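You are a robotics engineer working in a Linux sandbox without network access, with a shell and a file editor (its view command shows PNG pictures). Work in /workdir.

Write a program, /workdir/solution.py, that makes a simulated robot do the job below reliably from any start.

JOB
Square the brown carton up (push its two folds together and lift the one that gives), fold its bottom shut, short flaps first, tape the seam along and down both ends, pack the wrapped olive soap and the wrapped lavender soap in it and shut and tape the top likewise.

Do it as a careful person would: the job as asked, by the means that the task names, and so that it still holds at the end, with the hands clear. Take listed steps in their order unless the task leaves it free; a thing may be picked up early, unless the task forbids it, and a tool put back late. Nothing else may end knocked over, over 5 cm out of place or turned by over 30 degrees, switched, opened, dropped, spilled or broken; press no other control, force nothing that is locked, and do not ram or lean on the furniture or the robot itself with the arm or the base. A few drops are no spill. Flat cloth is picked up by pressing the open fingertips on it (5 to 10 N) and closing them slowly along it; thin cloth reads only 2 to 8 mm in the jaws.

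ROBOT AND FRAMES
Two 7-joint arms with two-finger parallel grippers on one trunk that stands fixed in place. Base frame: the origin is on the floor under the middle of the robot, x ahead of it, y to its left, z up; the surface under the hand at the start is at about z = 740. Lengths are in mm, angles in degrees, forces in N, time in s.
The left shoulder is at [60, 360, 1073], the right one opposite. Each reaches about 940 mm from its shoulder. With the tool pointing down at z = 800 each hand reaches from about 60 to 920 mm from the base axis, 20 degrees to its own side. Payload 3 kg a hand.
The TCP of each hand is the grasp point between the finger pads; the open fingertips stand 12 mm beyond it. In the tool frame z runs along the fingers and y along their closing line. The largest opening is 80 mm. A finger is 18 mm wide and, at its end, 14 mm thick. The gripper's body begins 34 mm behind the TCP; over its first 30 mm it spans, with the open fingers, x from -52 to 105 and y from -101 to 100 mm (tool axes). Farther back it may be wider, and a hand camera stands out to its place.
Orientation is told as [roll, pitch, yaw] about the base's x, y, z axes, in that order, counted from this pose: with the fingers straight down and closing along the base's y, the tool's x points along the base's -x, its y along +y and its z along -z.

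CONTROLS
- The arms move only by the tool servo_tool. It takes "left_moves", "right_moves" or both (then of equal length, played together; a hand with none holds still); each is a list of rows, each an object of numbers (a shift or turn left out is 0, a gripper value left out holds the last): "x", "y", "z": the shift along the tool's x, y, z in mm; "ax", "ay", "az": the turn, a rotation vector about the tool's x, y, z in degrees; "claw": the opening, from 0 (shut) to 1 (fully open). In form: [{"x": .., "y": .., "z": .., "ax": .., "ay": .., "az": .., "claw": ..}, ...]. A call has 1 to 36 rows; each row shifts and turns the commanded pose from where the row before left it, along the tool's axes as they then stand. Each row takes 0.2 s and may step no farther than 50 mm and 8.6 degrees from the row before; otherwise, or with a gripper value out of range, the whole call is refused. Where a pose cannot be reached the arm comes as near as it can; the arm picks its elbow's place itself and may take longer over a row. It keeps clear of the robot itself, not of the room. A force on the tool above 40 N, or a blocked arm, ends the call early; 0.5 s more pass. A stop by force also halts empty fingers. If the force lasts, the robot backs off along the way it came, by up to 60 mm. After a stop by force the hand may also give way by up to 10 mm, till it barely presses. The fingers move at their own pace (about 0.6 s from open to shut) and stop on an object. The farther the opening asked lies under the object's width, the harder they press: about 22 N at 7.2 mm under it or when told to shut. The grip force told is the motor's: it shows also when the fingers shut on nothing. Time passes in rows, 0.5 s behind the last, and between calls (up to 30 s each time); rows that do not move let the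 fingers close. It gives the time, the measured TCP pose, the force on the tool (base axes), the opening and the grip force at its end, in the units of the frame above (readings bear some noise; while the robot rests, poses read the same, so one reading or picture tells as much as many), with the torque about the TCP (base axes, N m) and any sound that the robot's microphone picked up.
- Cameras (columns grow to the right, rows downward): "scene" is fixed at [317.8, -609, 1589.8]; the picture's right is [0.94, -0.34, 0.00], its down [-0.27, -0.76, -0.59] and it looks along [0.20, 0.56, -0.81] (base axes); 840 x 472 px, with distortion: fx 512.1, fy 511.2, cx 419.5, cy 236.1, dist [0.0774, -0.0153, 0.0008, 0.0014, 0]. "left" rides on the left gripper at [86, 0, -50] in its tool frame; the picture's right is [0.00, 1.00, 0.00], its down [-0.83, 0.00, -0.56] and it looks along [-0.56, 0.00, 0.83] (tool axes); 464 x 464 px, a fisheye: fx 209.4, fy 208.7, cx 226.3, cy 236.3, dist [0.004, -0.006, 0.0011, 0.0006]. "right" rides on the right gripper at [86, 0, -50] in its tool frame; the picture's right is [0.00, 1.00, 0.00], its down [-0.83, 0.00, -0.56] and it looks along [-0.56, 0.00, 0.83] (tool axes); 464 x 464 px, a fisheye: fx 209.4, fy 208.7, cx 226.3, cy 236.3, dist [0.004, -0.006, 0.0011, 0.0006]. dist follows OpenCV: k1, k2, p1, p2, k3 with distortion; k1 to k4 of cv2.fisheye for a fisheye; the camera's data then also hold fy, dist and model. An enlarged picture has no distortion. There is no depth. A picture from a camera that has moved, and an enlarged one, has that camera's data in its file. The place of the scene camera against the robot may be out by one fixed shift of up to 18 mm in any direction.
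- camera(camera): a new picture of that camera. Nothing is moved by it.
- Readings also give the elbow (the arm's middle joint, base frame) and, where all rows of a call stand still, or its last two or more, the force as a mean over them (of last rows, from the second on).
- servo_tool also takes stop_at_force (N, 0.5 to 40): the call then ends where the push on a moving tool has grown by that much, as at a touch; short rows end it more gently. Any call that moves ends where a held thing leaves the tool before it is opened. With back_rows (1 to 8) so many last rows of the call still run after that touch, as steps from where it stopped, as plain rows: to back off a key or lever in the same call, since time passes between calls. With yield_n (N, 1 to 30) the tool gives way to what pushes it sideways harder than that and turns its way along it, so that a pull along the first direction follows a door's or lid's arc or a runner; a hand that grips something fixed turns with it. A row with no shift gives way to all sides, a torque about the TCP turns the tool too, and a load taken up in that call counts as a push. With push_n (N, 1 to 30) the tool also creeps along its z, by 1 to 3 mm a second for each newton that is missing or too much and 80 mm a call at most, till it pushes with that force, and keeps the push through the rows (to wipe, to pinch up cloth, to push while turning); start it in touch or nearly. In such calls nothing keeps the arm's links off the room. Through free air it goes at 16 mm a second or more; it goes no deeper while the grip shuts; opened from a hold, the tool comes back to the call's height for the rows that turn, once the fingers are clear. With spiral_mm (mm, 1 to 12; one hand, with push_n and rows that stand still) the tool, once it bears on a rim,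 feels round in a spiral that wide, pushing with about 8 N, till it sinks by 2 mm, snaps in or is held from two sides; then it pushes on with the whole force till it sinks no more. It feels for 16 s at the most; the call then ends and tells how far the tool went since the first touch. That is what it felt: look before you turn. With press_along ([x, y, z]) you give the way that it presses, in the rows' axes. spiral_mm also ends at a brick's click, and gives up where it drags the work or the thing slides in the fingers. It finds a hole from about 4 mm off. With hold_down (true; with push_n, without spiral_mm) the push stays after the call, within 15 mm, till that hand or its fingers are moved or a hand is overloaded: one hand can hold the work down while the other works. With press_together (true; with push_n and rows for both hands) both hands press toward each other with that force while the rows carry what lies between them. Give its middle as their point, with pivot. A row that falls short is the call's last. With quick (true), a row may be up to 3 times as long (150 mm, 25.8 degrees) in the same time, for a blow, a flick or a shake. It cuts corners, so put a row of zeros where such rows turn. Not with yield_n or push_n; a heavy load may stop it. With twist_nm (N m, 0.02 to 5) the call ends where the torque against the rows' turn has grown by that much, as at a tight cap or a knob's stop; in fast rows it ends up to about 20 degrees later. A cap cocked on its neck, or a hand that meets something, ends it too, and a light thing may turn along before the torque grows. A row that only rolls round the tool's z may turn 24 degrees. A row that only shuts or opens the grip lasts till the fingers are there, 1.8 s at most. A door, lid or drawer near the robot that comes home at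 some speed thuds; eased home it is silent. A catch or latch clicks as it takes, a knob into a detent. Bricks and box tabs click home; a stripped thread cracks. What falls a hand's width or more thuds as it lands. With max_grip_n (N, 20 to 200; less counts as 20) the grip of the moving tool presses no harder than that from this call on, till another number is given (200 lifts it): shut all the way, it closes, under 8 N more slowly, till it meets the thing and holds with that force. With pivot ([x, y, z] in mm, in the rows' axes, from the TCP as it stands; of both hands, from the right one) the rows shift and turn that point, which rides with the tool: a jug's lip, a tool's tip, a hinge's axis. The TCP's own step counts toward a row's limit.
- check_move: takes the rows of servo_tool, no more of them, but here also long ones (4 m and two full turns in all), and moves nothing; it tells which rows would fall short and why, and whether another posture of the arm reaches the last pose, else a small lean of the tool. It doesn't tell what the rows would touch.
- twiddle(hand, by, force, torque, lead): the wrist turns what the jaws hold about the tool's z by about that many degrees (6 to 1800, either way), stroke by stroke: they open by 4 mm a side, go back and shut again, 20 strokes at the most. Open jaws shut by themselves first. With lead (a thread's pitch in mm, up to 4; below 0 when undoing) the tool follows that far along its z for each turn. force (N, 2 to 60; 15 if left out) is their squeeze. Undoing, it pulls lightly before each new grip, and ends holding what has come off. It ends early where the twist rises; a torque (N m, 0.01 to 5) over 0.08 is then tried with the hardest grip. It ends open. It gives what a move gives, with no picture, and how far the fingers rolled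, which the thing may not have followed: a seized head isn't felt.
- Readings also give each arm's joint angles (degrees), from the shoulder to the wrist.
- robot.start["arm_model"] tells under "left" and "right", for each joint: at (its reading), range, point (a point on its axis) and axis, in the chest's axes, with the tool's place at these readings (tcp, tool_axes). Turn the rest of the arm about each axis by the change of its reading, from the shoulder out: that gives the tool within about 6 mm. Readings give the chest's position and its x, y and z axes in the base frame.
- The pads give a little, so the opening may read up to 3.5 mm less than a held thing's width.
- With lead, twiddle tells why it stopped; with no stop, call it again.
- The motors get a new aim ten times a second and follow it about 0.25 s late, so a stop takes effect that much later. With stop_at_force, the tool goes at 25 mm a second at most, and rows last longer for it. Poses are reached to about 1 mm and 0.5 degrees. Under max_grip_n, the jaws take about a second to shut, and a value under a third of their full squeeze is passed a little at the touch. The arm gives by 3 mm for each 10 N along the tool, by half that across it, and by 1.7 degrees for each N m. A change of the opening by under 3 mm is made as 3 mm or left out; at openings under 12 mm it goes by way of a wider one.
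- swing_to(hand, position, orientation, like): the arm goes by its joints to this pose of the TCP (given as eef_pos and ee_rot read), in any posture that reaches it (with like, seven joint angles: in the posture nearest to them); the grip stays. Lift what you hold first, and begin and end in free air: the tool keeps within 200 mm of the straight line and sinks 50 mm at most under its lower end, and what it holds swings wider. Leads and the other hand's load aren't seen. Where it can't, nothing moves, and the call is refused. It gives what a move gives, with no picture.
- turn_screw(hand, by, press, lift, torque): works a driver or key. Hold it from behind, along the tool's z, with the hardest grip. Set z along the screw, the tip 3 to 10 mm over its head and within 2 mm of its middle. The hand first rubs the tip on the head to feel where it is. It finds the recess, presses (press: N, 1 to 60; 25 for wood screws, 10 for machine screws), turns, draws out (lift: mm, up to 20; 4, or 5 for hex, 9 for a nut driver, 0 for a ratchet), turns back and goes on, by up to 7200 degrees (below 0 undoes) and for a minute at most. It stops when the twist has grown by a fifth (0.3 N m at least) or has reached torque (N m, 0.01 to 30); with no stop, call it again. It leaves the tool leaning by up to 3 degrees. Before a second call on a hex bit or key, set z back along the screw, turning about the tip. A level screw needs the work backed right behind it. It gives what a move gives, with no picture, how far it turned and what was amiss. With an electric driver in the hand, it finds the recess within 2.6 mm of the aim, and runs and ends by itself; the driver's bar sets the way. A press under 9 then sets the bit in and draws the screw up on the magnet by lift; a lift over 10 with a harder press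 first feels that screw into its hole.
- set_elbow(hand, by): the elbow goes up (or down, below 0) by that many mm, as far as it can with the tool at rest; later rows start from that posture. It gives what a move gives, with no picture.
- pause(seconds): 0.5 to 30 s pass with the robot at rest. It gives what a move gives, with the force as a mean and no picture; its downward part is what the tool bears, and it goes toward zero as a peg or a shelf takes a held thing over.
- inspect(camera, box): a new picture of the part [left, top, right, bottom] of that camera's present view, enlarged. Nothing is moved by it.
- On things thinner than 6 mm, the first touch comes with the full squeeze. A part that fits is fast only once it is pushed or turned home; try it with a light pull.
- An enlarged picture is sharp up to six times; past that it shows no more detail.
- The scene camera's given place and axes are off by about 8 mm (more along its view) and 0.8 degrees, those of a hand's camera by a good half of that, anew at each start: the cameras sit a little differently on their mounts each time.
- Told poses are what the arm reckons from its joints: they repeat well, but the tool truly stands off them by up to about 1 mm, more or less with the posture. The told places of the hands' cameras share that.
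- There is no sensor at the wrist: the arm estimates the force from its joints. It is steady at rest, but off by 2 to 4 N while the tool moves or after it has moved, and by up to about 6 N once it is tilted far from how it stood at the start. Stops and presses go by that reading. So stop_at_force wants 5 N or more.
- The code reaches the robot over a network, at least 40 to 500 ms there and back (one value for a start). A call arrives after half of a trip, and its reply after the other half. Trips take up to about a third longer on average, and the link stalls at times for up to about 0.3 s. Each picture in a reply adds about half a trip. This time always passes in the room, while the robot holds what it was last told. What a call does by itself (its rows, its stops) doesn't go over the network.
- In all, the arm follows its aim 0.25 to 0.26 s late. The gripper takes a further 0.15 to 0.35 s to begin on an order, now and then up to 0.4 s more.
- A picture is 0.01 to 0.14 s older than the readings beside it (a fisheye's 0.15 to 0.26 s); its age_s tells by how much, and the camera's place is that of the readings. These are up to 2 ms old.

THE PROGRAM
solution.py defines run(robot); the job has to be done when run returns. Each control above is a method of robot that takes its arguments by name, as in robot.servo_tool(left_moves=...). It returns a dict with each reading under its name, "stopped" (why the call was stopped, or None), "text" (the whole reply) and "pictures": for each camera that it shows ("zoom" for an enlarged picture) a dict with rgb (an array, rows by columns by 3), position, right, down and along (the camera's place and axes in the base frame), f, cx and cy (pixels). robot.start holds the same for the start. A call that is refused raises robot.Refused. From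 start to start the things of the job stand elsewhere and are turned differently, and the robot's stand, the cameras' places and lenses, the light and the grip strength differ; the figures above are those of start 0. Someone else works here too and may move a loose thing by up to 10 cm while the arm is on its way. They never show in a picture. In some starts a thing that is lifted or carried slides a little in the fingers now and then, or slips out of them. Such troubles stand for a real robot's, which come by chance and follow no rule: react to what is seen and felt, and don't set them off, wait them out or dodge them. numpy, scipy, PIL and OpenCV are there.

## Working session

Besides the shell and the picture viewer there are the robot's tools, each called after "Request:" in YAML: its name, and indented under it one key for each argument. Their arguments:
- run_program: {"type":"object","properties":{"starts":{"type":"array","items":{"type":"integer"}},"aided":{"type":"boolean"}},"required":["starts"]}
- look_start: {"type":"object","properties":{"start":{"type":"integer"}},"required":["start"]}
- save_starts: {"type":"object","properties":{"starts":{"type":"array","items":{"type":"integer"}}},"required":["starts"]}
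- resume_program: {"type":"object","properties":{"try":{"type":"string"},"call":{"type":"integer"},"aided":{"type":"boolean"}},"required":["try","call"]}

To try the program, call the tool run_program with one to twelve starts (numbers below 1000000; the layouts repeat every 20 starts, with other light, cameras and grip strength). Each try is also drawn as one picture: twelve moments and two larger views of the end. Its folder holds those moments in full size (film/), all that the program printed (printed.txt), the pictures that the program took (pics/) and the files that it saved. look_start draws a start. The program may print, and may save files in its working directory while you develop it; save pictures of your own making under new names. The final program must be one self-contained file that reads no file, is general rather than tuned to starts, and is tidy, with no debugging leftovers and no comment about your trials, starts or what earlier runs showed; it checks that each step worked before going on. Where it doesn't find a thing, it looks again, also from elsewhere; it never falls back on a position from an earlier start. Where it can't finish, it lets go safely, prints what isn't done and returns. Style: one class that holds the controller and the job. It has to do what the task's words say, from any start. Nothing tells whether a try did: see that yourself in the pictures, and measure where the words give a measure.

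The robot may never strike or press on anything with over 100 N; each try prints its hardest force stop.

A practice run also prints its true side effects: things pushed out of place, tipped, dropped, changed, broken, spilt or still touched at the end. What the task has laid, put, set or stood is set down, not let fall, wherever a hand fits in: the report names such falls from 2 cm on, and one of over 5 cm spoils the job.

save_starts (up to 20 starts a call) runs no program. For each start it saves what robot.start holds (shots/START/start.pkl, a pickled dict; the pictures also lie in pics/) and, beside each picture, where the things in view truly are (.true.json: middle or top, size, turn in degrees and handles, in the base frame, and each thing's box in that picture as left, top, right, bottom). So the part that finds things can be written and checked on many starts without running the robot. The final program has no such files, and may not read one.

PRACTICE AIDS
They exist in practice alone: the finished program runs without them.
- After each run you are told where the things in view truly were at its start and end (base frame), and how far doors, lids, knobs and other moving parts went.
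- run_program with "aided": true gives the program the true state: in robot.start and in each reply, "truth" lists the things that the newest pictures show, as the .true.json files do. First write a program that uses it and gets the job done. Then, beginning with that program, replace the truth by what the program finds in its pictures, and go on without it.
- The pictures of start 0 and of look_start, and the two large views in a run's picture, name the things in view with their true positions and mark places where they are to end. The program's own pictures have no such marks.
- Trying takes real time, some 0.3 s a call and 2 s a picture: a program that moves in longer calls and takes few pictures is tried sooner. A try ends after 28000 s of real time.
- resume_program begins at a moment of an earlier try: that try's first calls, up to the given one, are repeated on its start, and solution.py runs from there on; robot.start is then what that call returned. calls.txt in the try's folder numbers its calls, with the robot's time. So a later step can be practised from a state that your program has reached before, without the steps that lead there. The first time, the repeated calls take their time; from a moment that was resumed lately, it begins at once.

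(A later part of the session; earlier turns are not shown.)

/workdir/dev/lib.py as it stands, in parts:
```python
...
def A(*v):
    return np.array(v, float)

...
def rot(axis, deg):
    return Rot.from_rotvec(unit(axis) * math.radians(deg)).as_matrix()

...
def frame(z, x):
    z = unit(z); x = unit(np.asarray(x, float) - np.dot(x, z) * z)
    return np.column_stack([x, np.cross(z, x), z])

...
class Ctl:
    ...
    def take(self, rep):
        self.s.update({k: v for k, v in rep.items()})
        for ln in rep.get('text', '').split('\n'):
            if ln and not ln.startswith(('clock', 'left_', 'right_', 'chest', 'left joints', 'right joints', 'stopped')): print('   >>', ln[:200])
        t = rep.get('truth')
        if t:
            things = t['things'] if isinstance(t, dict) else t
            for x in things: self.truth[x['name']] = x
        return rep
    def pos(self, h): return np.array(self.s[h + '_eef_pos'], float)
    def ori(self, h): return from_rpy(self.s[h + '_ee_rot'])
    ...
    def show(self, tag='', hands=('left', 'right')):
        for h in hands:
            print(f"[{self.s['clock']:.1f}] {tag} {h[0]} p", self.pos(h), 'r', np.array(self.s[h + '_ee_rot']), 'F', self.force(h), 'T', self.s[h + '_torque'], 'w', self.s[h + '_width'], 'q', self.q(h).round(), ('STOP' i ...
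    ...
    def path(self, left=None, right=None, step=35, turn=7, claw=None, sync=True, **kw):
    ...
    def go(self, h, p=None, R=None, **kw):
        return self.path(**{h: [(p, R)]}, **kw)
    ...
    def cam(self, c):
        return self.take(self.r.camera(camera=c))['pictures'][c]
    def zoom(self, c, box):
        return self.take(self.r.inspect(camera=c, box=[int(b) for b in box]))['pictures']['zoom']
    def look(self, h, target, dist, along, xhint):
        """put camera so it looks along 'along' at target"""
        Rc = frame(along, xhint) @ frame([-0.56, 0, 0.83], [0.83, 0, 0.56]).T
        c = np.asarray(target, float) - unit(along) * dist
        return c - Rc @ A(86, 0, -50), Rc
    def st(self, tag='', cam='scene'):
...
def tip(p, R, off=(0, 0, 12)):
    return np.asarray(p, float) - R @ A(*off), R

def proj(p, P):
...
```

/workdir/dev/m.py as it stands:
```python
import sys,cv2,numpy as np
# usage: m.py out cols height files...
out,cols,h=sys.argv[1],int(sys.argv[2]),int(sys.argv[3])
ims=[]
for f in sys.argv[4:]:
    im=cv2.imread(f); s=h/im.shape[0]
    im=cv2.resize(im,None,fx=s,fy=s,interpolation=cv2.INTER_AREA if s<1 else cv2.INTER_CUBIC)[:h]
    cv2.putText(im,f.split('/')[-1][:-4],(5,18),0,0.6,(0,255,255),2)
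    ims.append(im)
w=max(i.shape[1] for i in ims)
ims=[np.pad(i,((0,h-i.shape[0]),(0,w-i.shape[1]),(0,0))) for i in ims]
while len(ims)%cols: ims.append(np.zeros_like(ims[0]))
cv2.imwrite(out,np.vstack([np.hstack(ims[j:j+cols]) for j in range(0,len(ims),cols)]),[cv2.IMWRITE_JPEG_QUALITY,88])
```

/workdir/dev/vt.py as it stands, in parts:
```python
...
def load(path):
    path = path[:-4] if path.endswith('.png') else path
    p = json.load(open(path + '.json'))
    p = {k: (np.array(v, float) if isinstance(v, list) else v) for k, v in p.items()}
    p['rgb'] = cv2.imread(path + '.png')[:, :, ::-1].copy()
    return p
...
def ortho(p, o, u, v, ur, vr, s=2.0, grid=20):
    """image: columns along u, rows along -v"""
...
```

Request:
resume_program:
  try: "011_start3"
  call: 12
  aided: true

```text
start 3: the program ran to its end; ended at 87 s after 27 calls; force stops 2, the hardest at 48 N; side effects: parcel gun is still touched; picture: runs/012_start3/film.png
truly, at the start (base frame, mm): brown carton middle [635.0, -75.0, 742.0], turned -90.0 degrees; wrapped olive soap middle [596.0, 251.0, 760.0], turned 125.0 degrees; brown carton inside top [590.0, -75.0, 818.0], turned -90.0 degrees; wrapped lavender soap middle [749.0, 149.0, 760.0], turned -112.0 degrees; brown carton back bottom flap middle [546.0, -225.0, 751.0], turned to 0.0 degrees (shut 90.0, open 0.0); brown carton back wall middle [635.0, -225.0, 751.0], turned to 178.0 degrees (shut 90.0, open 0.0); brown carton right bottom flap middle [550.0, -260.0, 744.0], turned to -0.0 degrees (shut 90.0, open 0.0); brown carton right wall middle [635.0, -260.0, 744.0], turned to 2.0 degrees (shut 90.0, open 0.0); brown carton front bottom flap middle [546.0, -75.0, 742.0], turned to 0.0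 degrees (shut 90.0, open 0.0); brown carton back top flap middle [724.0, -225.0, 751.0], turned to 0.0 degrees (shut 90.0, open 0.0); brown carton left bottom flap middle [550.0, -40.0, 748.0], turned to 0.0 degrees (shut 90.0, open 0.0); brown carton left wall middle [635.0, -40.0, 748.0], turned to 2.0 degrees (shut 90.0, open 0.0); brown carton right top flap middle [720.0, -260.0, 744.0], turned to -0.0 degrees (shut 90.0, open 0.0); brown carton front top flap middle [724.0, -75.0, 742.0], turned to 0.0 degrees (shut 90.0, open 0.0); brown carton left top flap middle [720.0, -40.0, 748.0], turned to 0.0 degrees (shut 90.0, open 0.0); red tape gun middle [689.0, -486.0, 769.0], turned 10.0 degrees
truly, at the end (base frame, mm): brown carton middle [638.0, -80.0, 742.0], turned -92.0 degrees; wrapped olive soap middle [596.0, 251.0, 760.0], turned 125.0 degrees; brown carton inside top [594.0, -78.0, 818.0], turned -92.0 degrees; wrapped lavender soap middle [749.0, 149.0, 760.0], turned -112.0 degrees; brown carton left wall middle [640.0, -45.0, 748.0], turned to 2.0 degrees (shut 90.0, open 0.0); red tape gun middle [632.0, -253.0, 999.0], turned 95.0 degrees; brown carton left bottom flap middle [555.0, -42.0, 748.0], turned to 0.2 degrees (shut 90.0, open 0.0); brown carton left top flap middle [725.0, -48.0, 748.0], turned to 0.0 degrees (shut 90.0, open 0.0); brown carton front bottom flap middle [550.0, -77.0, 742.0], turned to 0.1 degrees (shut 90.0, open 0.0); brown carton front top flap middle [727.0, -83.0, 742.0], turned to 0.0 degrees (shut 90.0, open 0.0); brown carton back wall middle [633.0, -230.0, 751.0], turned to 178.0 degrees (shut 90.0, open 0.0); brown carton back bottom flap middle [544.0, -227.0, 751.0], turned to 0.0 degrees (shut 90.0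, open 0.0); brown carton back top flap middle [722.0, -233.0, 751.0], turned to 0.0 degrees (shut 90.0, open 0.0); brown carton right wall middle [632.0, -265.0, 744.0], turned to 2.0 degrees (shut 90.0, open 0.0); brown carton right bottom flap middle [547.0, -262.0, 744.0], turned to 0.1 degrees (shut 90.0, open 0.0); brown carton right top flap middle [717.0, -268.0, 744.0], turned to 0.1 degrees (shut 90.0, open 0.0)
truly, parts that move: brown carton back bottom flap turns from 90 (shut) to 0 (open) degrees: 0 at the start, 0 to 0 on the way, 0 at the end; brown carton back wall turns from 90 (shut) to 0 (open) degrees: 178 at the start, 178 to 178 on the way, 178 at the end; brown carton right bottom flap turns from 90 (shut) to 0 (open) degrees: -0 at the start, -0 to 0.1 on the way, 0.1 at the end; brown carton right wall turns from 90 (shut) to 0 (open) degrees: 2 at the start, 2 to 2 on the way, 2 at the end; brown carton front bottom flap turns from 90 (shut) to 0 (open) degrees: 0 at the start, 0 to 0.1 on the way, 0.1 at the end; brown carton back top flap turns from 90 (shut) to 0 (open) degrees: 0 at the start, 0 to 0 on the way, 0 at the end; brown carton left bottom flap turns from 90 (shut) to 0 (open) degrees: 0 at the start, 0 to 0.2 on the way, 0.2 at the end; brown carton left wall turns from 90 (shut) to 0 (open) degrees: 2 at the start, 2 to 2 on the way, 2 at the end
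r [-90.9  79.8  89. ] F [-0.8 -5.4  5.8] T [0.74, 0.11, 0.22] w 21.9 q [  87.   68.  -73.  144. -162.   58.   68.] 
[59.8] -280 r p [ 629.8 -346.9  946. ] r [-90.8  79.4  89.1] F [-0.1 -4.2  9.5] T [0.94, 0.32, 0.17] w 21.9 q [  89.   68.  -73.  144. -160.   56.   67.] 
[61.8] -250 r p [ 629.6 -317.   946.2] r [-91.3  79.5  88.6] F [-0.8 -5.   8.6] T [0.77, 0.21, 0.13] w 21.9 q [  92.   67.  -74.  142. -158.   52.   64.] 
[64.7] -200 r p [ 630.  -267.1  945.8] r [-91.2  79.4  88.7] F [-1.1 -5.3  8.3] T [0.86, 0.05, 0.19] w 22.1 q [  97.   66.  -74.  139. -153.   46.   60.] 
   >> taken
rolled centre [-50.6  16.5   2.8] handle [42.9  0.   2.2] F [-1.1 -5.3  8.3] T [0.86, 0.05, 0.19] w 22.1 []
   >> 4.76 times; it has an f, cx and cy of its own
[68.3] a 30 r p [ 629.9 -324.   910.4] r [-90.3  60.   89.5] F [-1.  -1.8  0.7] T [0.61, 0.16, -0.12] w 22.3 q [  86.   63.  -67.  142. -155.   58.   77.] 
   >> 4.76 times; it has an f, cx and cy of its own
[71.1] a 45 r p [ 630.4 -359.8  880.9] r [-90.9  44.9  89.3] F [-3.2 -2.6 25.8] T [1.0, 0.36, -0.01] w 22.3 q [  76.   61.  -61.  141. -156.   67.   90.] 
   >> 4.76 times; it has an f, cx and cy of its own
   >> stops so far: 1, the hardest at 41 N
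   stopped: stopped in row 4 (right hand): the force on the tool passed its limit at 41 N (the reading
[73.1] a 55 r p [ 632.2 -373.3  874.7] r [-91.   39.7  88.8] F [-1.9 -4.1  7.8] T [0.48, 0.04, 0.13] w 21.9 q [  73.   61.  -59.  141. -156.   69.   95.] STOP
   >> 4.76 times; it has an f, cx and cy of its own
   >> stops so far: 2, the hardest at 48 N
   stopped: stopped in row 6 (right hand): the force on the tool passed its limit at 48 N (the reading
[75.8] a 65 r p [ 634.  -389.2  851.7] r [-91.7  28.3  88.1] F [-2.  -2.2 10.8] T [1.07, 0.05, 0.08] w 25.5 q [  66.   60.  -54.  140. -156.   74.  104.] STOP
   >> 4.76 times; it has an f, cx and cy of its own
   >> stops so far: 2, the hardest at 48 N
[78.2] up r p [ 630.4 -369.8  857.8] r [-90.4  25.3  89.3] F [-1.2 -9.6 13. ] T [0.65, -0.18, 0.19] w 22.3 q [  68.   57.  -55.  141. -157.   72.  105.] 
   >> 4.76 times; it has an f, cx and cy of its own
   >> stops so far: 2, the hardest at 48 N
[85.3] up r p [ 630.5 -242.9 1042.9] r [-87.6  81.   92.3] F [-0.6 -3.4 -4. ] T [0.27, -0.14, -0.01] w 21.9 q [ 105.   60.  -88.  138. -164.   36.   58.] 
   >> 3.40 times; it has an f, cx and cy of its own
   >> taken
end centre [-41.8  16.8   1.8] handle [51.8  0.   3.2] F [-0.6 -3.4 -4. ] T [0.27, -0.14, -0.01] w 21.9 []
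```

```bash
cd /workdir && sed -i "s/'right joints', 'stopped'))/'right joints', 'stopped', 'taken', 'stops so far')) and 'times; it has' not in ln/" dev/lib.py && head -9 runs/012_start3/printed.txt | cut -c1-200; P=runs/012_start3/pics; python3 dev/m.py tmp/a.jpg 3 340 $P/*zoom.png $(ls $P/*right.png | tail -1)
```

```text
   >> taken
   >> taken
   >> right hand out of reach, approached as far as the arm can: row 8 (row 8: joint 5 at its end (1 is at the shoulder); short by 6.0 mm and 1.0 degrees)
[47.0] hold l p [635.8  15.2 761.3] r [  0.  -16.8 -89.3] F [-3.4  4.1 18.7] T [0.27, 0.12, 0.23] w 80.0 q [  9.  48.  21. 103.  -0.  24. -66.] 
[47.0] hold r p [ 632.1 -307.9  997.3] r [-91.6  84.9  88.3] F [-0.1 -3.8 -2.1] T [0.34, 0.05, 0.18] w 21.9 q [  97.   68.  -81.  142. -164.   46.   63.] 
   stopped: stopped in row 26 (right hand): the force on the tool changed by as much as was asked; the
[53.1] touch r p [ 630.  -360.   948.3] r [-91.3  80.6  88.7] F [-1.9 -3.9 -0.5] T [0.54, 0.13, 0.14] w 21.9 q [  88.   69.  -74.  144. -161.   58.   67.] STOP
roller z 765.0246272954497
   >> taken
```

View /workdir/tmp/a.jpg

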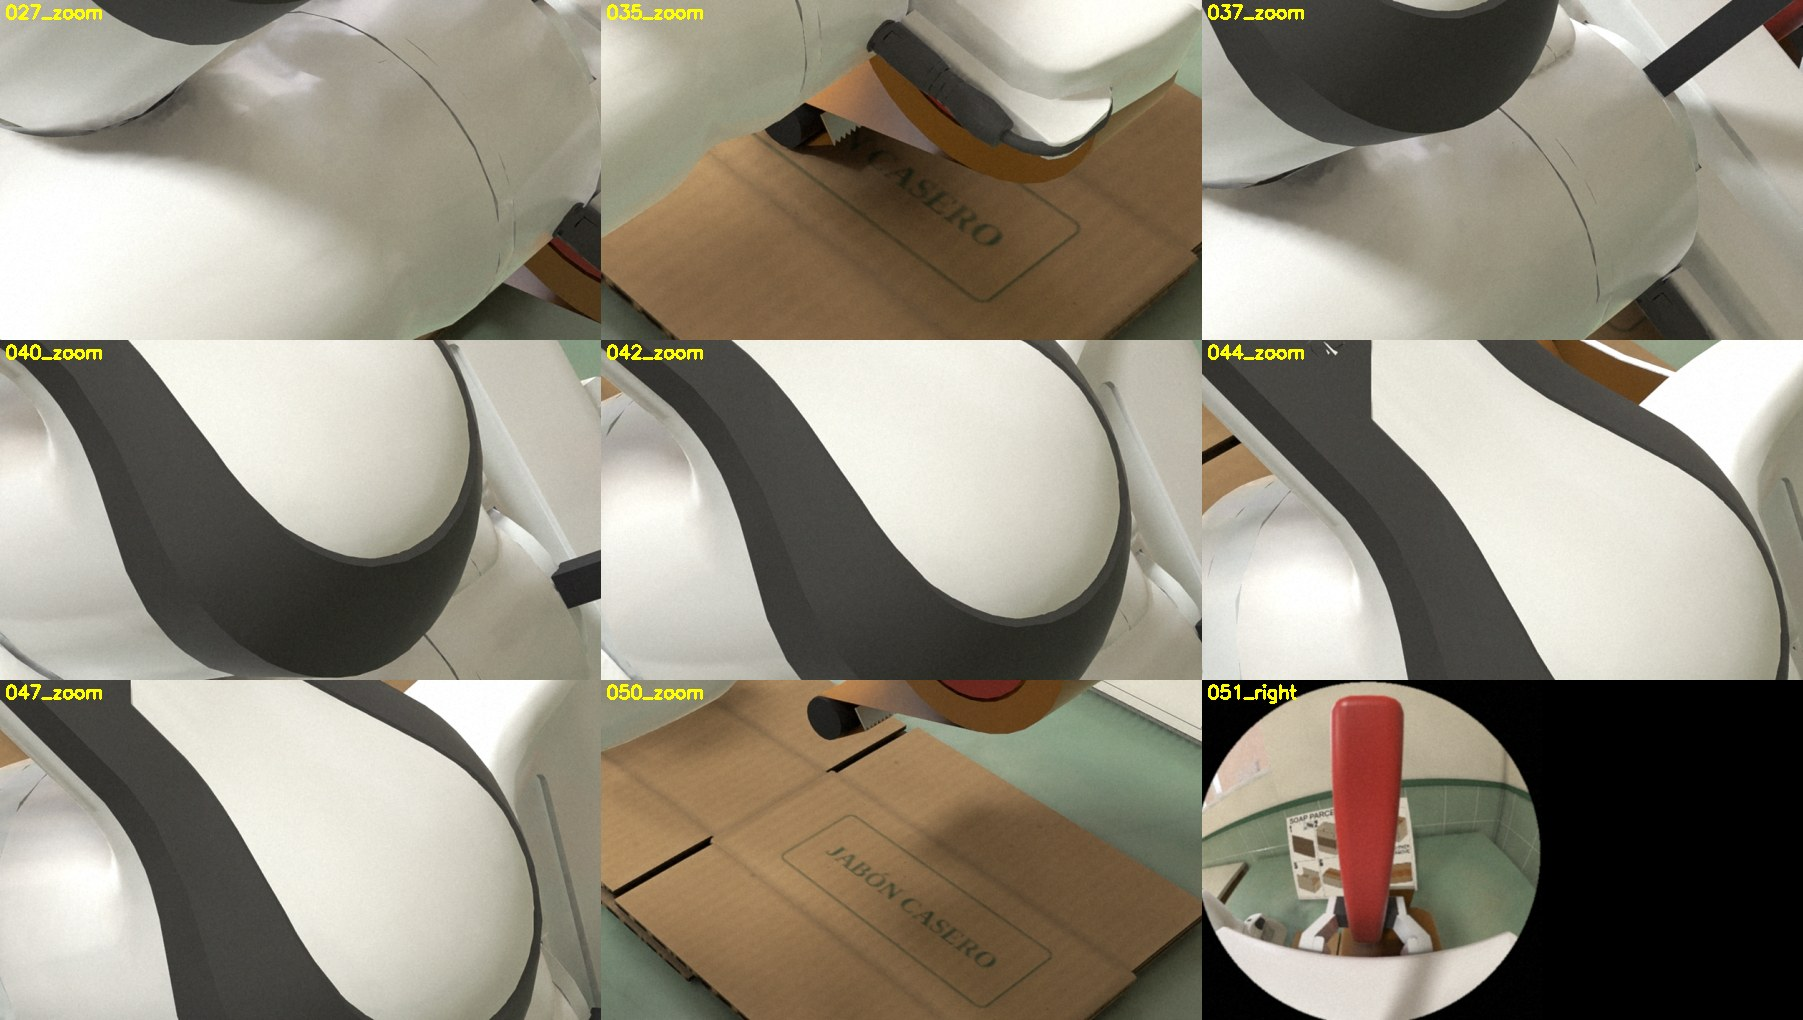

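```bash
cd /workdir && cat runs/012_start3/calls.txt | sed -n 12,24p | tr '\n' ';'; cat > dev/e1.py <<'EOF'
def run(robot):
    c = Ctl(robot)
    ROL = A(-191.3, -33.3, 5)
    P = c.pos('right') + c.ori('right') @ ROL
    c.go('left', c.pos('left') + A(0, 30, 120))
    for along, xh in (((0, -0.85, -0.5), (0, 1, 0)), ((-0.45, -0.75, -0.45), (0.5, 1, 0))):
        p, R = c.look('left', P, 330, along, xh)
        c.go('left', p, R); c.show('obs')
        pic = c.cam('left'); u = proj(pic, P)
        c.zoom('left', [u[0] - 45, u[1] - 45, u[0] + 45, u[1] + 45])
    c.go('right', c.pos('right') + A(0, 0, 50), step=5); c.show('up')
    c.zoom('left', [u[0] - 60, u[1] - 60, u[0] + 60, u[1] + 60])
EOF
cat dev/lib.py dev/e1.py > solution.py
```

```text
12 31.3 s camera;13 31.8 s camera;14 35.7 s servo_tool;15 43.8 s servo_tool;16 47.0 s servo_tool;17 53.1 s servo_tool;18 55.8 s servo_tool;19 56.1 s camera;20 56.6 s inspect;21 58.1 s servo_tool;22 59.8 s servo_tool;23 61.8 s servo_tool;24 64.7 s servo_tool;
```

Request:
resume_program:
  try: "012_start3"
  call: 23
  aided: true

```text
start 3: the program ran to its end; ended at 73 s after 9 calls; force stops 0; side effects: parcel gun is still touched; picture: runs/013_start3/film.png
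truly, at the start (base frame, mm): brown carton middle [635.0, -75.0, 742.0], turned -90.0 degrees; wrapped olive soap middle [596.0, 251.0, 760.0], turned 125.0 degrees; brown carton inside top [590.0, -75.0, 818.0], turned -90.0 degrees; wrapped lavender soap middle [749.0, 149.0, 760.0], turned -112.0 degrees; brown carton back bottom flap middle [546.0, -225.0, 751.0], turned to 0.0 degrees (shut 90.0, open 0.0); brown carton back wall middle [635.0, -225.0, 751.0], turned to 178.0 degrees (shut 90.0, open 0.0); brown carton right bottom flap middle [550.0, -260.0, 744.0], turned to -0.0 degrees (shut 90.0, open 0.0); brown carton right wall middle [635.0, -260.0, 744.0], turned to 2.0 degrees (shut 90.0, open 0.0); brown carton front bottom flap middle [546.0, -75.0, 742.0], turned to 0.0 degrees (shut 90.0, open 0.0); brown carton back top flap middle [724.0, -225.0, 751.0], turned to 0.0 degrees (shut 90.0, open 0.0); brown carton left bottom flap middle [550.0, -40.0, 748.0], turned to 0.0 degrees (shut 90.0, open 0.0); brown carton left wall middle [635.0, -40.0, 748.0], turned to 2.0 degrees (shut 90.0, open 0.0); brown carton right top flap middle [720.0, -260.0, 744.0], turned to -0.0 degrees (shut 90.0, open 0.0); brown carton front top flap middle [724.0, -75.0, 742.0], turned to 0.0 degrees (shut 90.0, open 0.0); brown carton left top flap middle [720.0, -40.0, 748.0], turned to 0.0 degrees (shut 90.0, open 0.0); red tape gun middle [689.0, -486.0, 769.0], turned 10.0 degrees
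truly, at the end (base frame, mm): brown carton middle [637.0, -80.0, 742.0], turned -91.0 degrees; wrapped olive soap middle [596.0, 251.0, 760.0], turned 125.0 degrees; brown carton inside top [593.0, -78.0, 818.0], turned -91.0 degrees; wrapped lavender soap middle [749.0, 149.0, 760.0], turned -112.0 degrees; red tape gun middle [633.0, -323.0, 941.0], turned 86.0 degrees; brown carton left top flap middle [723.0, -47.0, 748.0], turned to 0.0 degrees (shut 90.0, open 0.0); brown carton front top flap middle [726.0, -82.0, 742.0], turned to 0.0 degrees (shut 90.0, open 0.0); brown carton left wall middle [638.0, -45.0, 748.0], turned to 2.0 degrees (shut 90.0, open 0.0); brown carton back top flap middle [722.0, -232.0, 751.0], turned to 0.0 degrees (shut 90.0, open 0.0); brown carton back wall middle [633.0, -229.0, 751.0], turned to 178.0 degrees (shut 90.0, open 0.0); brown carton left bottom flap middle [553.0, -42.0, 748.0], turned to 0.2 degrees (shut 90.0, open 0.0); brown carton front bottom flap middle [549.0, -77.0, 742.0], turned to 0.1 degrees (shut 90.0, open 0.0); brown carton right top flap middle [717.0, -267.0, 744.0], turned to 0.0 degrees (shut 90.0, open 0.0); brown carton right wall middle [633.0, -265.0, 744.0], turned to 2.0 degrees (shut 90.0, open 0.0); brown carton right bottom flap middle [548.0, -262.0, 744.0], turned to 0.0 degrees (shut 90.0, open 0.0); brown carton back bottom flap middle [545.0, -227.0, 751.0], turned to 0.0 degrees (shut 90.0, open 0.0)
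truly, parts that move: brown carton back bottom flap turns from 90 (shut) to 0 (open) degrees: 0 at the start, 0 to 0 on the way, 0 at the end; brown carton back wall turns from 90 (shut) to 0 (open) degrees: 178 at the start, 178 to 178 on the way, 178 at the end; brown carton right bottom flap turns from 90 (shut) to 0 (open) degrees: -0 at the start, -0 to -0 on the way, 0 at the end; brown carton right wall turns from 90 (shut) to 0 (open) degrees: 2 at the start, 2 to 2 on the way, 2 at the end; brown carton front bottom flap turns from 90 (shut) to 0 (open) degrees: 0 at the start, 0 to 0.1 on the way, 0.1 at the end; brown carton back top flap turns from 90 (shut) to 0 (open) degrees: 0 at the start, 0 to 0 on the way, 0 at the end; brown carton left bottom flap turns from 90 (shut) to 0 (open) degrees: 0 at the start, 0 to 0.2 on the way, 0.2 at the end; brown carton left wall turns from 90 (shut) to 0 (open) degrees: 2 at the start, 2 to 2 on the way, 2 at the end
[65.1] obs l p [636.4 -64.5 923.9] r [ -0.2 -25.4 -89.7] F [ 0.1 -1.2  1.9] T [0.06, -0.1, 0.0] w 80.0 q [  6.  37.  31.  99.   6.  35. -65.] 
[65.1] obs r p [ 630.4 -315.8  945.1] r [-90.8  79.8  89.1] F [-1.7 -4.5  5.4] T [0.81, 0.08, 0.21] w 22.1 q [  92.   67.  -73.  142. -158.   52.   64.] 
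   >> left hand out of reach, approached as far as the arm can: row 4 (row 4: the arm is stretched; short by 19.0 mm and 5.0 degrees)
[68.4] obs l p [722.6 -83.  914.4] r [  -8.   -27.4 -108.6] F [ 0.  -0.3  1.9] T [0.13, -0.22, -0.04] w 80.0 q [ 20.  77.  30.  23.  -1.  86. -82.] 
[68.4] obs r p [ 630.4 -315.8  945. ] r [-90.6  79.7  89.3] F [-1.2 -4.4  5.7] T [0.73, 0.13, 0.23] w 22.1 q [  92.   67.  -73.  142. -158.   52.   64.] 
[72.3] up l p [722.6 -82.9 913.8] r [  -8.1  -27.3 -108.5] F [ 1.3 -1.9  1.8] T [0.23, 0.0, -0.09] w 80.0 q [ 20.  76.  30.  25.  -1.  85. -82.] 
[72.3] up r p [ 630.5 -314.8  993. ] r [-91.1  80.5  88.9] F [-0.9 -3.6 -1.9] T [0.29, 0.11, 0.09] w 21.9 q [  96.   67.  -81.  143. -164.   48.   66.]
```

```bash
cd /workdir && P=runs/013_start3/pics; python3 dev/m.py tmp/a.jpg 3 464 $P/*zoom.png
```

```text
(no output)
```

View /workdir/tmp/a.jpg

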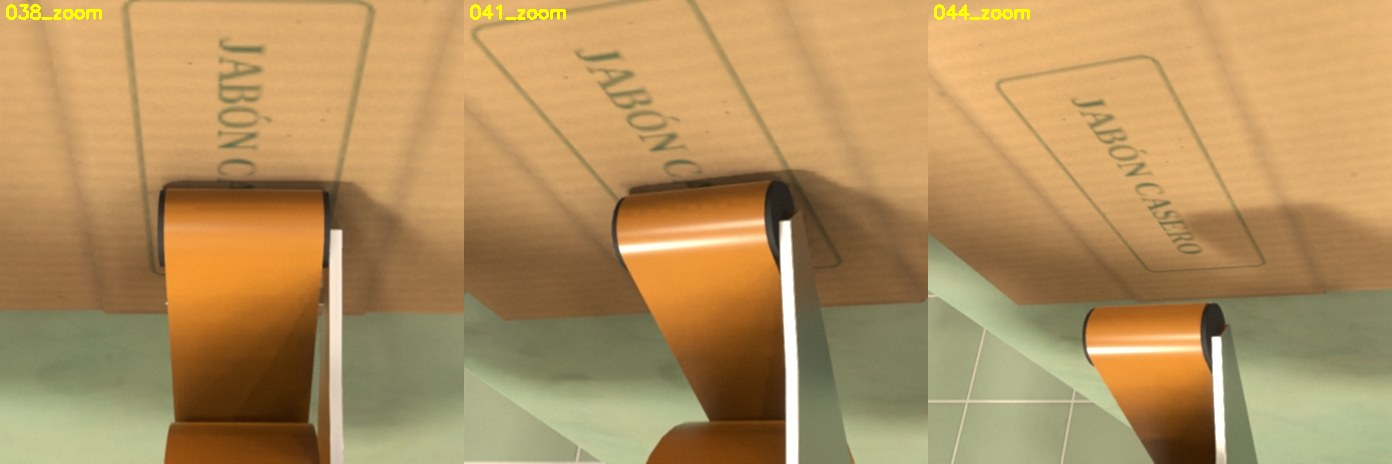

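```bash
cd /workdir && python3 -c "
import cv2,numpy as np
a=cv2.imread('runs/012_start3/pics/035_zoom.png')[60:280,200:520]
b=cv2.imread('runs/012_start3/pics/050_zoom.png')[0:220,230:550]
im=cv2.resize(np.hstack([a,b]),None,fx=2.2,fy=2.2,interpolation=cv2.INTER_CUBIC)
cv2.imwrite('tmp/a.jpg',(255*(im/255.)**0.6).astype(np.uint8))"
```

```text
(no output)
```

View /workdir/tmp/a.jpg

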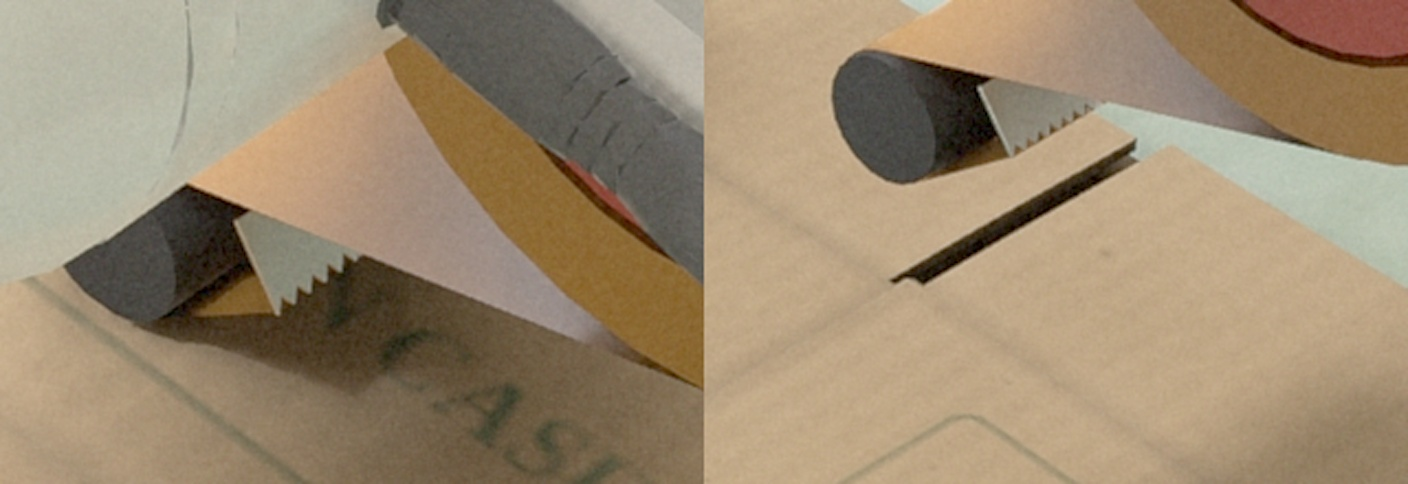

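```bash
cd /workdir && cat > dev/e1.py <<'EOF'
def run(robot):
    c = Ctl(robot); c.scene = c.cam('scene')
    ROL = (-191.3, -33.3, 5)
    def G(p, a): return tip(p, rot(Y, a) @ frame(Y, Z), ROL)   # travel -x, a>0: handle leans back (+x)
    c.go('left', A(500, 330, 1000))
    c.path(right=[G(A(640, -200, 850), 0), G(A(640, -40, 800), 10)], step=20)
    for a, x0 in ((10, 640), (38, 640)):
        c.go('right', *G(A(x0, -40, 772), a), step=8); c.show('above', ['right'])
        r = c.go('right', *G(A(x0, -40, 750), a), step=3, stop_at_force=5); c.show('touch', ['right'])
        z = (c.pos('right') + c.ori('right') @ A(*ROL))[2]; print('roller z', z)
        c.go('right', *G(A(x0, -40, z - 5), a), step=2); c.take(robot.pause(seconds=1)); c.show('pressed', ['right'])
        for dx in (15, 40, 70):
            c.go('right', *G(A(x0 - dx, -40, z - 5), a), step=4, sync=False); c.show(str(dx), ['right'])
        c.go('right', *G(A(x0 - 70, -40, z + 30), a), step=4, sync=False); c.show('up', ['right'])
        P = A(x0 - 40, -40, 760)
        p, R = c.look('left', P, 330, (0, -0.75, -0.65), (0, 1, 0))
        c.go('left', p, R)
        pic = c.cam('left'); u = proj(pic, P)
        c.zoom('left', [u[0] - 60, u[1] - 60, u[0] + 60, u[1] + 60])
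        c.go('left', A(500, 330, 1000))
EOF
cat dev/lib.py dev/e1.py > solution.py; sed -n 8,12p runs/011_start3/calls.txt
```

```text
8 19.1 s camera
9 22.6 s servo_tool
10 22.9 s camera
11 30.9 s servo_tool
12 31.3 s camera
```

Request:
resume_program:
  try: "011_start3"
  call: 10

```text
start 3: the program ran to its end; ended at 80 s after 27 calls; force stops 0; side effects: parcel gun is still touched; picture: runs/014_start3/film.png
truly, at the start (base frame, mm): brown carton middle [635.0, -75.0, 742.0], turned -90.0 degrees; wrapped olive soap middle [596.0, 251.0, 760.0], turned 125.0 degrees; brown carton inside top [590.0, -75.0, 818.0], turned -90.0 degrees; wrapped lavender soap middle [749.0, 149.0, 760.0], turned -112.0 degrees; brown carton back bottom flap middle [546.0, -225.0, 751.0], turned to 0.0 degrees (shut 90.0, open 0.0); brown carton back wall middle [635.0, -225.0, 751.0], turned to 178.0 degrees (shut 90.0, open 0.0); brown carton right bottom flap middle [550.0, -260.0, 744.0], turned to -0.0 degrees (shut 90.0, open 0.0); brown carton right wall middle [635.0, -260.0, 744.0], turned to 2.0 degrees (shut 90.0, open 0.0); brown carton front bottom flap middle [546.0, -75.0, 742.0], turned to 0.0 degrees (shut 90.0, open 0.0); brown carton back top flap middle [724.0, -225.0, 751.0], turned to 0.0 degrees (shut 90.0, open 0.0); brown carton left bottom flap middle [550.0, -40.0, 748.0], turned to 0.0 degrees (shut 90.0, open 0.0); brown carton left wall middle [635.0, -40.0, 748.0], turned to 2.0 degrees (shut 90.0, open 0.0); brown carton right top flap middle [720.0, -260.0, 744.0], turned to -0.0 degrees (shut 90.0, open 0.0); brown carton front top flap middle [724.0, -75.0, 742.0], turned to 0.0 degrees (shut 90.0, open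 0.0); brown carton left top flap middle [720.0, -40.0, 748.0], turned to 0.0 degrees (shut 90.0, open 0.0); red tape gun middle [689.0, -486.0, 769.0], turned 10.0 degrees
truly, at the end (base frame, mm): brown carton middle [635.0, -75.0, 742.0], turned -90.0 degrees; wrapped olive soap middle [596.0, 251.0, 760.0], turned 125.0 degrees; brown carton inside top [590.0, -75.0, 818.0], turned -90.0 degrees; wrapped lavender soap middle [749.0, 149.0, 760.0], turned -112.0 degrees; red tape gun middle [697.0, -42.0, 872.0], turned 179.0 degrees; brown carton left top flap middle [720.0, -40.0, 748.0], turned to 0.3 degrees (shut 90.0, open 0.0); brown carton front top flap middle [724.0, -75.0, 742.0], turned to 0.0 degrees (shut 90.0, open 0.0); brown carton left wall middle [635.0, -40.0, 748.0], turned to 2.0 degrees (shut 90.0, open 0.0); brown carton left bottom flap middle [550.0, -40.0, 748.0], turned to 0.4 degrees (shut 90.0, open 0.0); brown carton front bottom flap middle [546.0, -75.0, 742.0], turned to 0.0 degrees (shut 90.0, open 0.0); brown carton back top flap middle [724.0, -225.0, 751.0], turned to 0.0 degrees (shut 90.0, open 0.0); brown carton back wall middle [635.0, -225.0, 751.0], turned to 178.0 degrees (shut 90.0, open 0.0); brown carton right top flap middle [720.0, -260.0, 744.0], turned to -0.0 degrees (shut 90.0, open 0.0); brown carton right wall middle [635.0, -260.0, 744.0], turned to 2.0 degrees (shut 90.0, open 0.0); brown carton back bottom flap middle [546.0, -225.0, 751.0], turned to 0.0 degrees (shut 90.0, open 0.0); leaflet middle [994.0, -150.0, 873.0], turned -90.0 degrees
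truly, parts that move: brown carton back bottom flap turns from 90 (shut) to 0 (open) degrees: 0 at the start, 0 to 0 on the way, 0 at the end; brown carton back wall turns from 90 (shut) to 0 (open) degrees: 178 at the start, 178 to 178 on the way, 178 at the end; brown carton right bottom flap turns from 90 (shut) to 0 (open) degrees: -0 at the start, -0 to -0 on the way, -0 at the end; brown carton right wall turns from 90 (shut) to 0 (open) degrees: 2 at the start, 2 to 2 on the way, 2 at the end; brown carton front bottom flap turns from 90 (shut) to 0 (open) degrees: 0 at the start, 0 to 0 on the way, 0 at the end; brown carton back top flap turns from 90 (shut) to 0 (open) degrees: 0 at the start, 0 to 0 on the way, 0 at the end; brown carton left bottom flap turns from 90 (shut) to 0 (open) degrees: 0 at the start, 0 to 0.4 on the way, 0.4 at the end; brown carton left wall turns from 90 (shut) to 0 (open) degrees: 2 at the start, 2 to 2 on the way, 2 at the end
[33.0] above r p [705.8 -45.5 954.7] r [-90.   79.2 179.7] F [-1.2  0.2 -1. ] T [0.31, 0.03, -0.36] w 21.9 q [ 2. 44. 11. 94. 93. 78. 52.] 
   stopped: stopped in row 6 (right hand): the force on the tool changed by as much as was asked; the 
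[35.1] touch r p [705.8 -44.4 944.1] r [ -89.4   79.6 -179.2] F [-0.2 -0.4 -0.7] T [0.34, 0.18, -0.16] w 21.9 q [ 2. 45. 11. 94. 92. 78. 52.] STOP
roller z 761.9442837799436
[38.5] pressed r p [706.3 -45.  943.3] r [-89.7  79.4 180. ] F [ 0.4 -1.3  7.4] T [0.32, 0.6, -0.3] w 21.9 q [ 2. 45. 11. 94. 92. 78. 52.] 
[40.2] 15 r p [691.7 -45.3 943.4] r [-90.6  79.4 179. ] F [ 0.4 -0.5  7.9] T [0.38, 0.6, -0.31] w 21.9 q [ 2. 43. 11. 97. 93. 78. 50.] 
[42.5] 40 r p [667.4 -45.1 943.2] r [ -89.6   79.4 -179.9] F [-0.1 -0.8  6.8] T [0.5, 0.58, -0.33] w 22.1 q [  1.  40.  12. 103.  94.  78.  47.] 
[44.9] 70 r p [636.6 -44.3 942.6] r [-89.8  79.2 179.9] F [ 0.1 -2.1  7.1] T [0.49, 0.63, -0.3] w 22.1 q [  1.  36.  12. 110.  95.  78.  44.] 
[47.6] up r p [635.4 -45.4 973.3] r [ -89.3   80.1 -179.5] F [-1.5 -0.4 -4.3] T [0.58, 0.13, -0.34] w 21.9 q [  0.  32.  13. 111.  95.  78.  46.] 
[59.6] above r p [784.2 -45.2 902.1] r [-90.1  52.1 179.8] F [-1.1 -1.  -1.7] T [0.34, -0.02, -0.42] w 21.9 q [ 3. 63. 10. 67. 88. 78. 87.] 
   stopped: stopped in row 7 (right hand): the force on the tool changed by as much as was asked; the 
[61.9] touch r p [784.3 -44.8 889.4] r [ -90.    51.  -179.8] F [-1.2 -1.4 -1.8] T [0.53, 0.24, -0.43] w 21.9 q [ 3. 65. 10. 66. 88. 78. 88.] STOP
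roller z 761.688346595241
[65.0] pressed r p [783.8 -45.3 889.2] r [-90.2  51.4 179.9] F [-0.8 -1.5  2.7] T [0.45, 0.7, -0.42] w 22.1 q [ 3. 65. 11. 66. 88. 78. 88.] 
[66.6] 15 r p [768.8 -45.2 887.7] r [-90.2  51.4 179.9] F [ 0.2 -2.1  2.9] T [0.37, 0.75, -0.39] w 22.3 q [ 2. 62. 11. 71. 88. 78. 85.] 
[68.9] 40 r p [743.3 -45.1 887.6] r [-90.3  51.5 179.7] F [ 0.2 -0.2  4.4] T [0.35, 0.84, -0.35] w 22.3 q [ 1. 58. 12. 80. 89. 77. 81.] 
[71.3] 70 r p [713.7 -45.3 887.8] r [-90.2  51.6 179.8] F [ 0.2 -0.8  6.2] T [0.18, 0.72, -0.28] w 22.3 q [ 0. 53. 13. 88. 90. 77. 77.] 
[74.0] up r p [712.9 -45.2 921.1] r [-90.1  52.9 180. ] F [-2.2 -1.8 -2.9] T [0.36, -0.03, -0.43] w 21.9 q [ 0. 49. 13. 91. 90. 77. 77.]
```

```bash
cd /workdir && P=runs/014_start3/pics; python3 dev/m.py tmp/a.jpg 3 400 $P/*zoom.png
```

```text
(no output)
```

View /workdir/tmp/a.jpg

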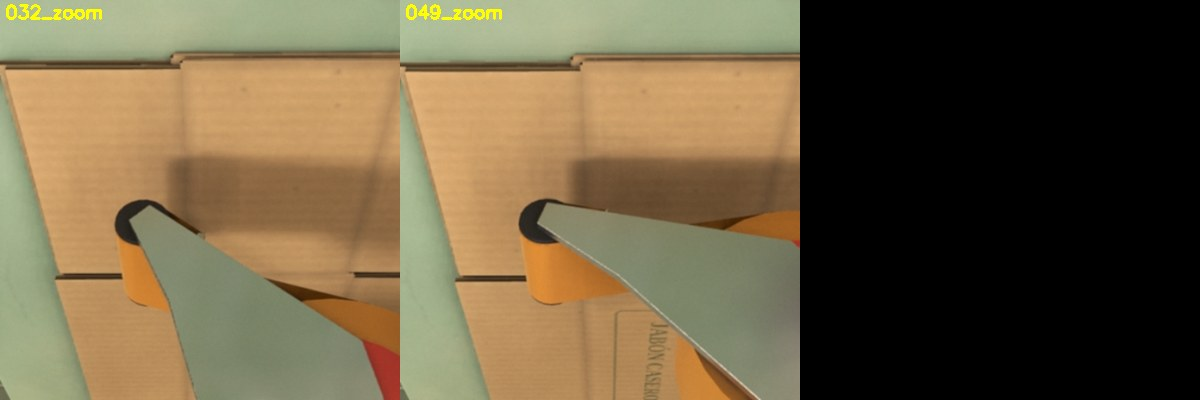

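```bash
cd /workdir && cat > dev/kin.py <<'EOF'
import pickle, numpy as np
from scipy.spatial.transform import Rotation as Rot
_s = pickle.load(open('/workdir/shots/0/start.pkl', 'rb'))
class Arm:
    def __init__(s, hand, start=_s):
        m = start['arm_model'][hand]; s.at = np.array(m['at']); s.rng = np.array(m['range'])
        c = np.array(start['chest position'])
        s.pt = np.array(m['point']) + c; s.ax = np.array(m['axis']); s.tcp = np.array(m['tcp']) + c; s.R = np.array(m['tool_axes']).T
        s.ax /= np.linalg.norm(s.ax, axis=1, keepdims=True)
    def fk(s, q):
        R = np.eye(3); t = np.zeros(3); P = []; Ax = []
        Js = Rot.from_rotvec(s.ax * np.radians(q - s.at)[:, None]).as_matrix()
        for i in range(7):
            P.append(R @ s.pt[i] + t); Ax.append(R @ s.ax[i])
            t = t + R @ (s.pt[i] - Js[i] @ s.pt[i]); R = R @ Js[i]
        return R @ s.tcp + t, R @ s.R, np.array(P), np.array(Ax)
    def ik(s, p, R, q0, it=60, pull=0.3):
        q = np.array(q0, float); mid = s.rng.mean(1); half = (s.rng[:, 1] - s.rng[:, 0]) / 2
        for k in range(it):
            x, Q, P, Ax = s.fk(q)
            e = np.r_[(p - x) / 300, Rot.from_matrix(R @ Q.T).as_rotvec()]
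            J = np.vstack([np.cross(Ax, x - P).T / 300, Ax.T])
            Ji = J.T @ np.linalg.inv(J @ J.T + 1e-4 * np.eye(6))
            g = -((q - mid) / half) ** 5 * pull * (k < it - 8)
            dq = Ji @ e + (np.eye(7) - Ji @ J) @ g
            dq *= min(1, 0.3 / (np.abs(dq).max() + 1e-9))
            q = np.clip(q + np.degrees(dq), s.rng[:, 0], s.rng[:, 1])
        x, Q, P, _ = s.fk(q)
        return q, np.linalg.norm(p - x) + 300 * Rot.from_matrix(R @ Q.T).magnitude(), P
    def margin(s, q): return np.minimum(q - s.rng[:, 0], s.rng[:, 1] - q)
EOF
cat > tmp/t.py <<'EOF'
import sys; sys.path.insert(0,'dev')
from vt import *
ims=[]
for i in (19,3,8,14,10,1):
    p=load(f'shots/{i}/pics/000_scene')
    im=ortho(p,[0,0,740],[0,-1,0],[1,0,0],(-600,1000),(100,1200),0.42,100)
    cv2.putText(im,str(i),(30,50),0,1,(0,0,255),2); ims.append(im)
cv2.imwrite('tmp/a.jpg',np.vstack([np.hstack(ims[:3]),np.hstack(ims[3:])]))
EOF
python3 tmp/t.py
```

```text
(no output)
```

View /workdir/tmp/a.jpg

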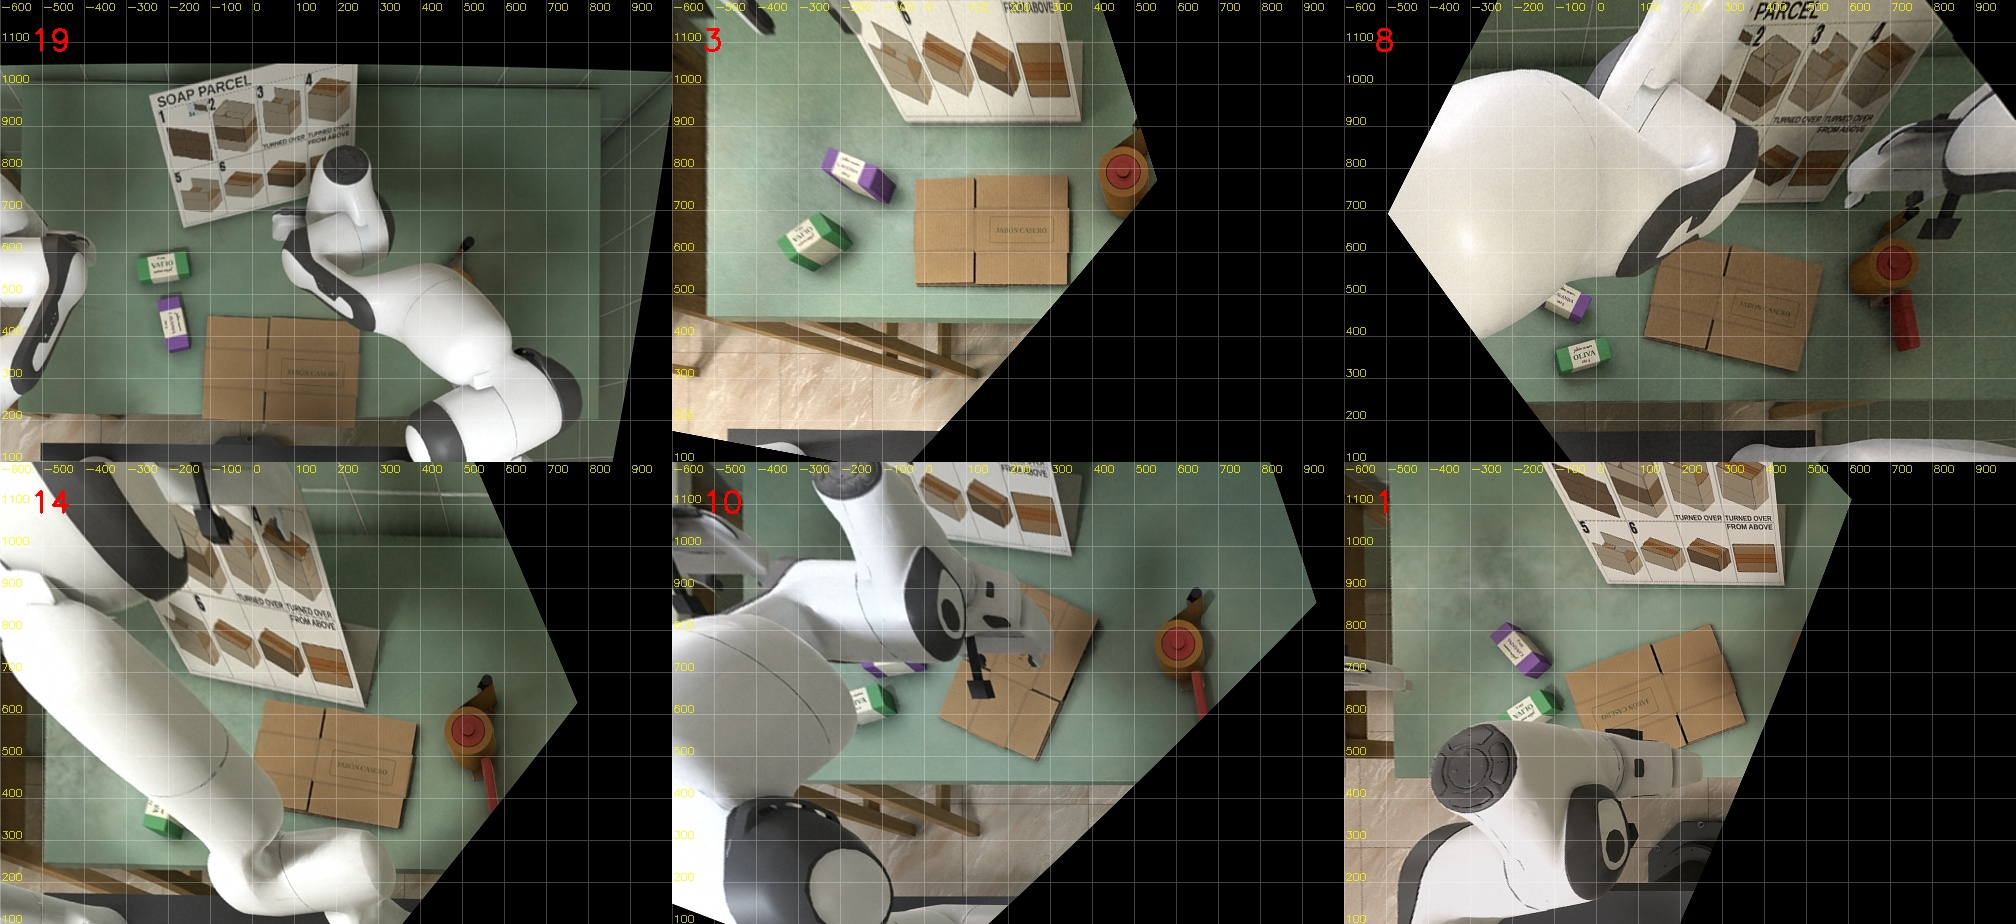

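```bash
cd /workdir
cat > dev/e1.py <<'EOF'
def run(robot):
    c = Ctl(robot)
    O = A(639.5, -128, 819)
    def RRf(roll, tilt): return rot(X, -tilt) @ rot(Y, roll) @ frame(Y, Z)
    RL = frame(rot(X, 35) @ -Y, -Z)
    offL = (-9, 0, 12)
    c.take(robot.servo_tool(left_moves=[{'claw': 0}] * 3, right_moves=[{'claw': 1}] * 3))
    c.go('right', c.pos('right') + A(0, -60, 60))
    def hands(O, gap, roll, tilt=0):
        R = rot(Y, roll + 25) @ rot(Y, -25) @ frame(Y, Z)
        R = R @ rot(Y, 0)
        return tip(O + Y * (113.5 + gap), RL, offL), tip(O - Y * (113.5 + gap), R)
    l, r = hands(O + Z * 120, 60, -25); c.path(left=[l], right=[r]); c.show()
    O = O + A(-8, 0, 12)
    l, r = hands(O, 15, -25); c.path(left=[l], right=[r], step=10); c.show()
    l, r = hands(O, -4, -25); c.path(left=[l], right=[r], step=3, sync=False); c.show('pinch')
    ws = [hands(O + Z * 80, -4, -25)] + [hands(O + Z * 80, -4, a) for a in range(-20, 66, 5)]
    c.path(left=[w[0] for w in ws], right=[w[1] for w in ws], step=10, sync=False); c.show('turned'); c.st('turned')
    l, r = hands(A(O[0], O[1], 740 + 128 + 8), -4, 65); c.path(left=[l], right=[r], step=4, sync=False); c.show('down')
    l, r = hands(A(O[0], O[1], 740 + 128 + 8), 20, 65); c.path(left=[l], right=[r], step=4, sync=False)
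    l, r = hands(A(O[0], O[1], 1020), 100, 65); c.path(left=[l], right=[r], step=15, sync=False)
    T = c.st('free')
    for k, v in T.items():
        if 'carton' in k: print(k, v.get('centre'), v.get('pivot'), v.get('size'), v.get('foot_top_z'))
EOF
cat dev/lib.py dev/e1.py > solution.py; tail -1 runs/010_start3/calls.txt
```

```text
69 139.8 s camera
```

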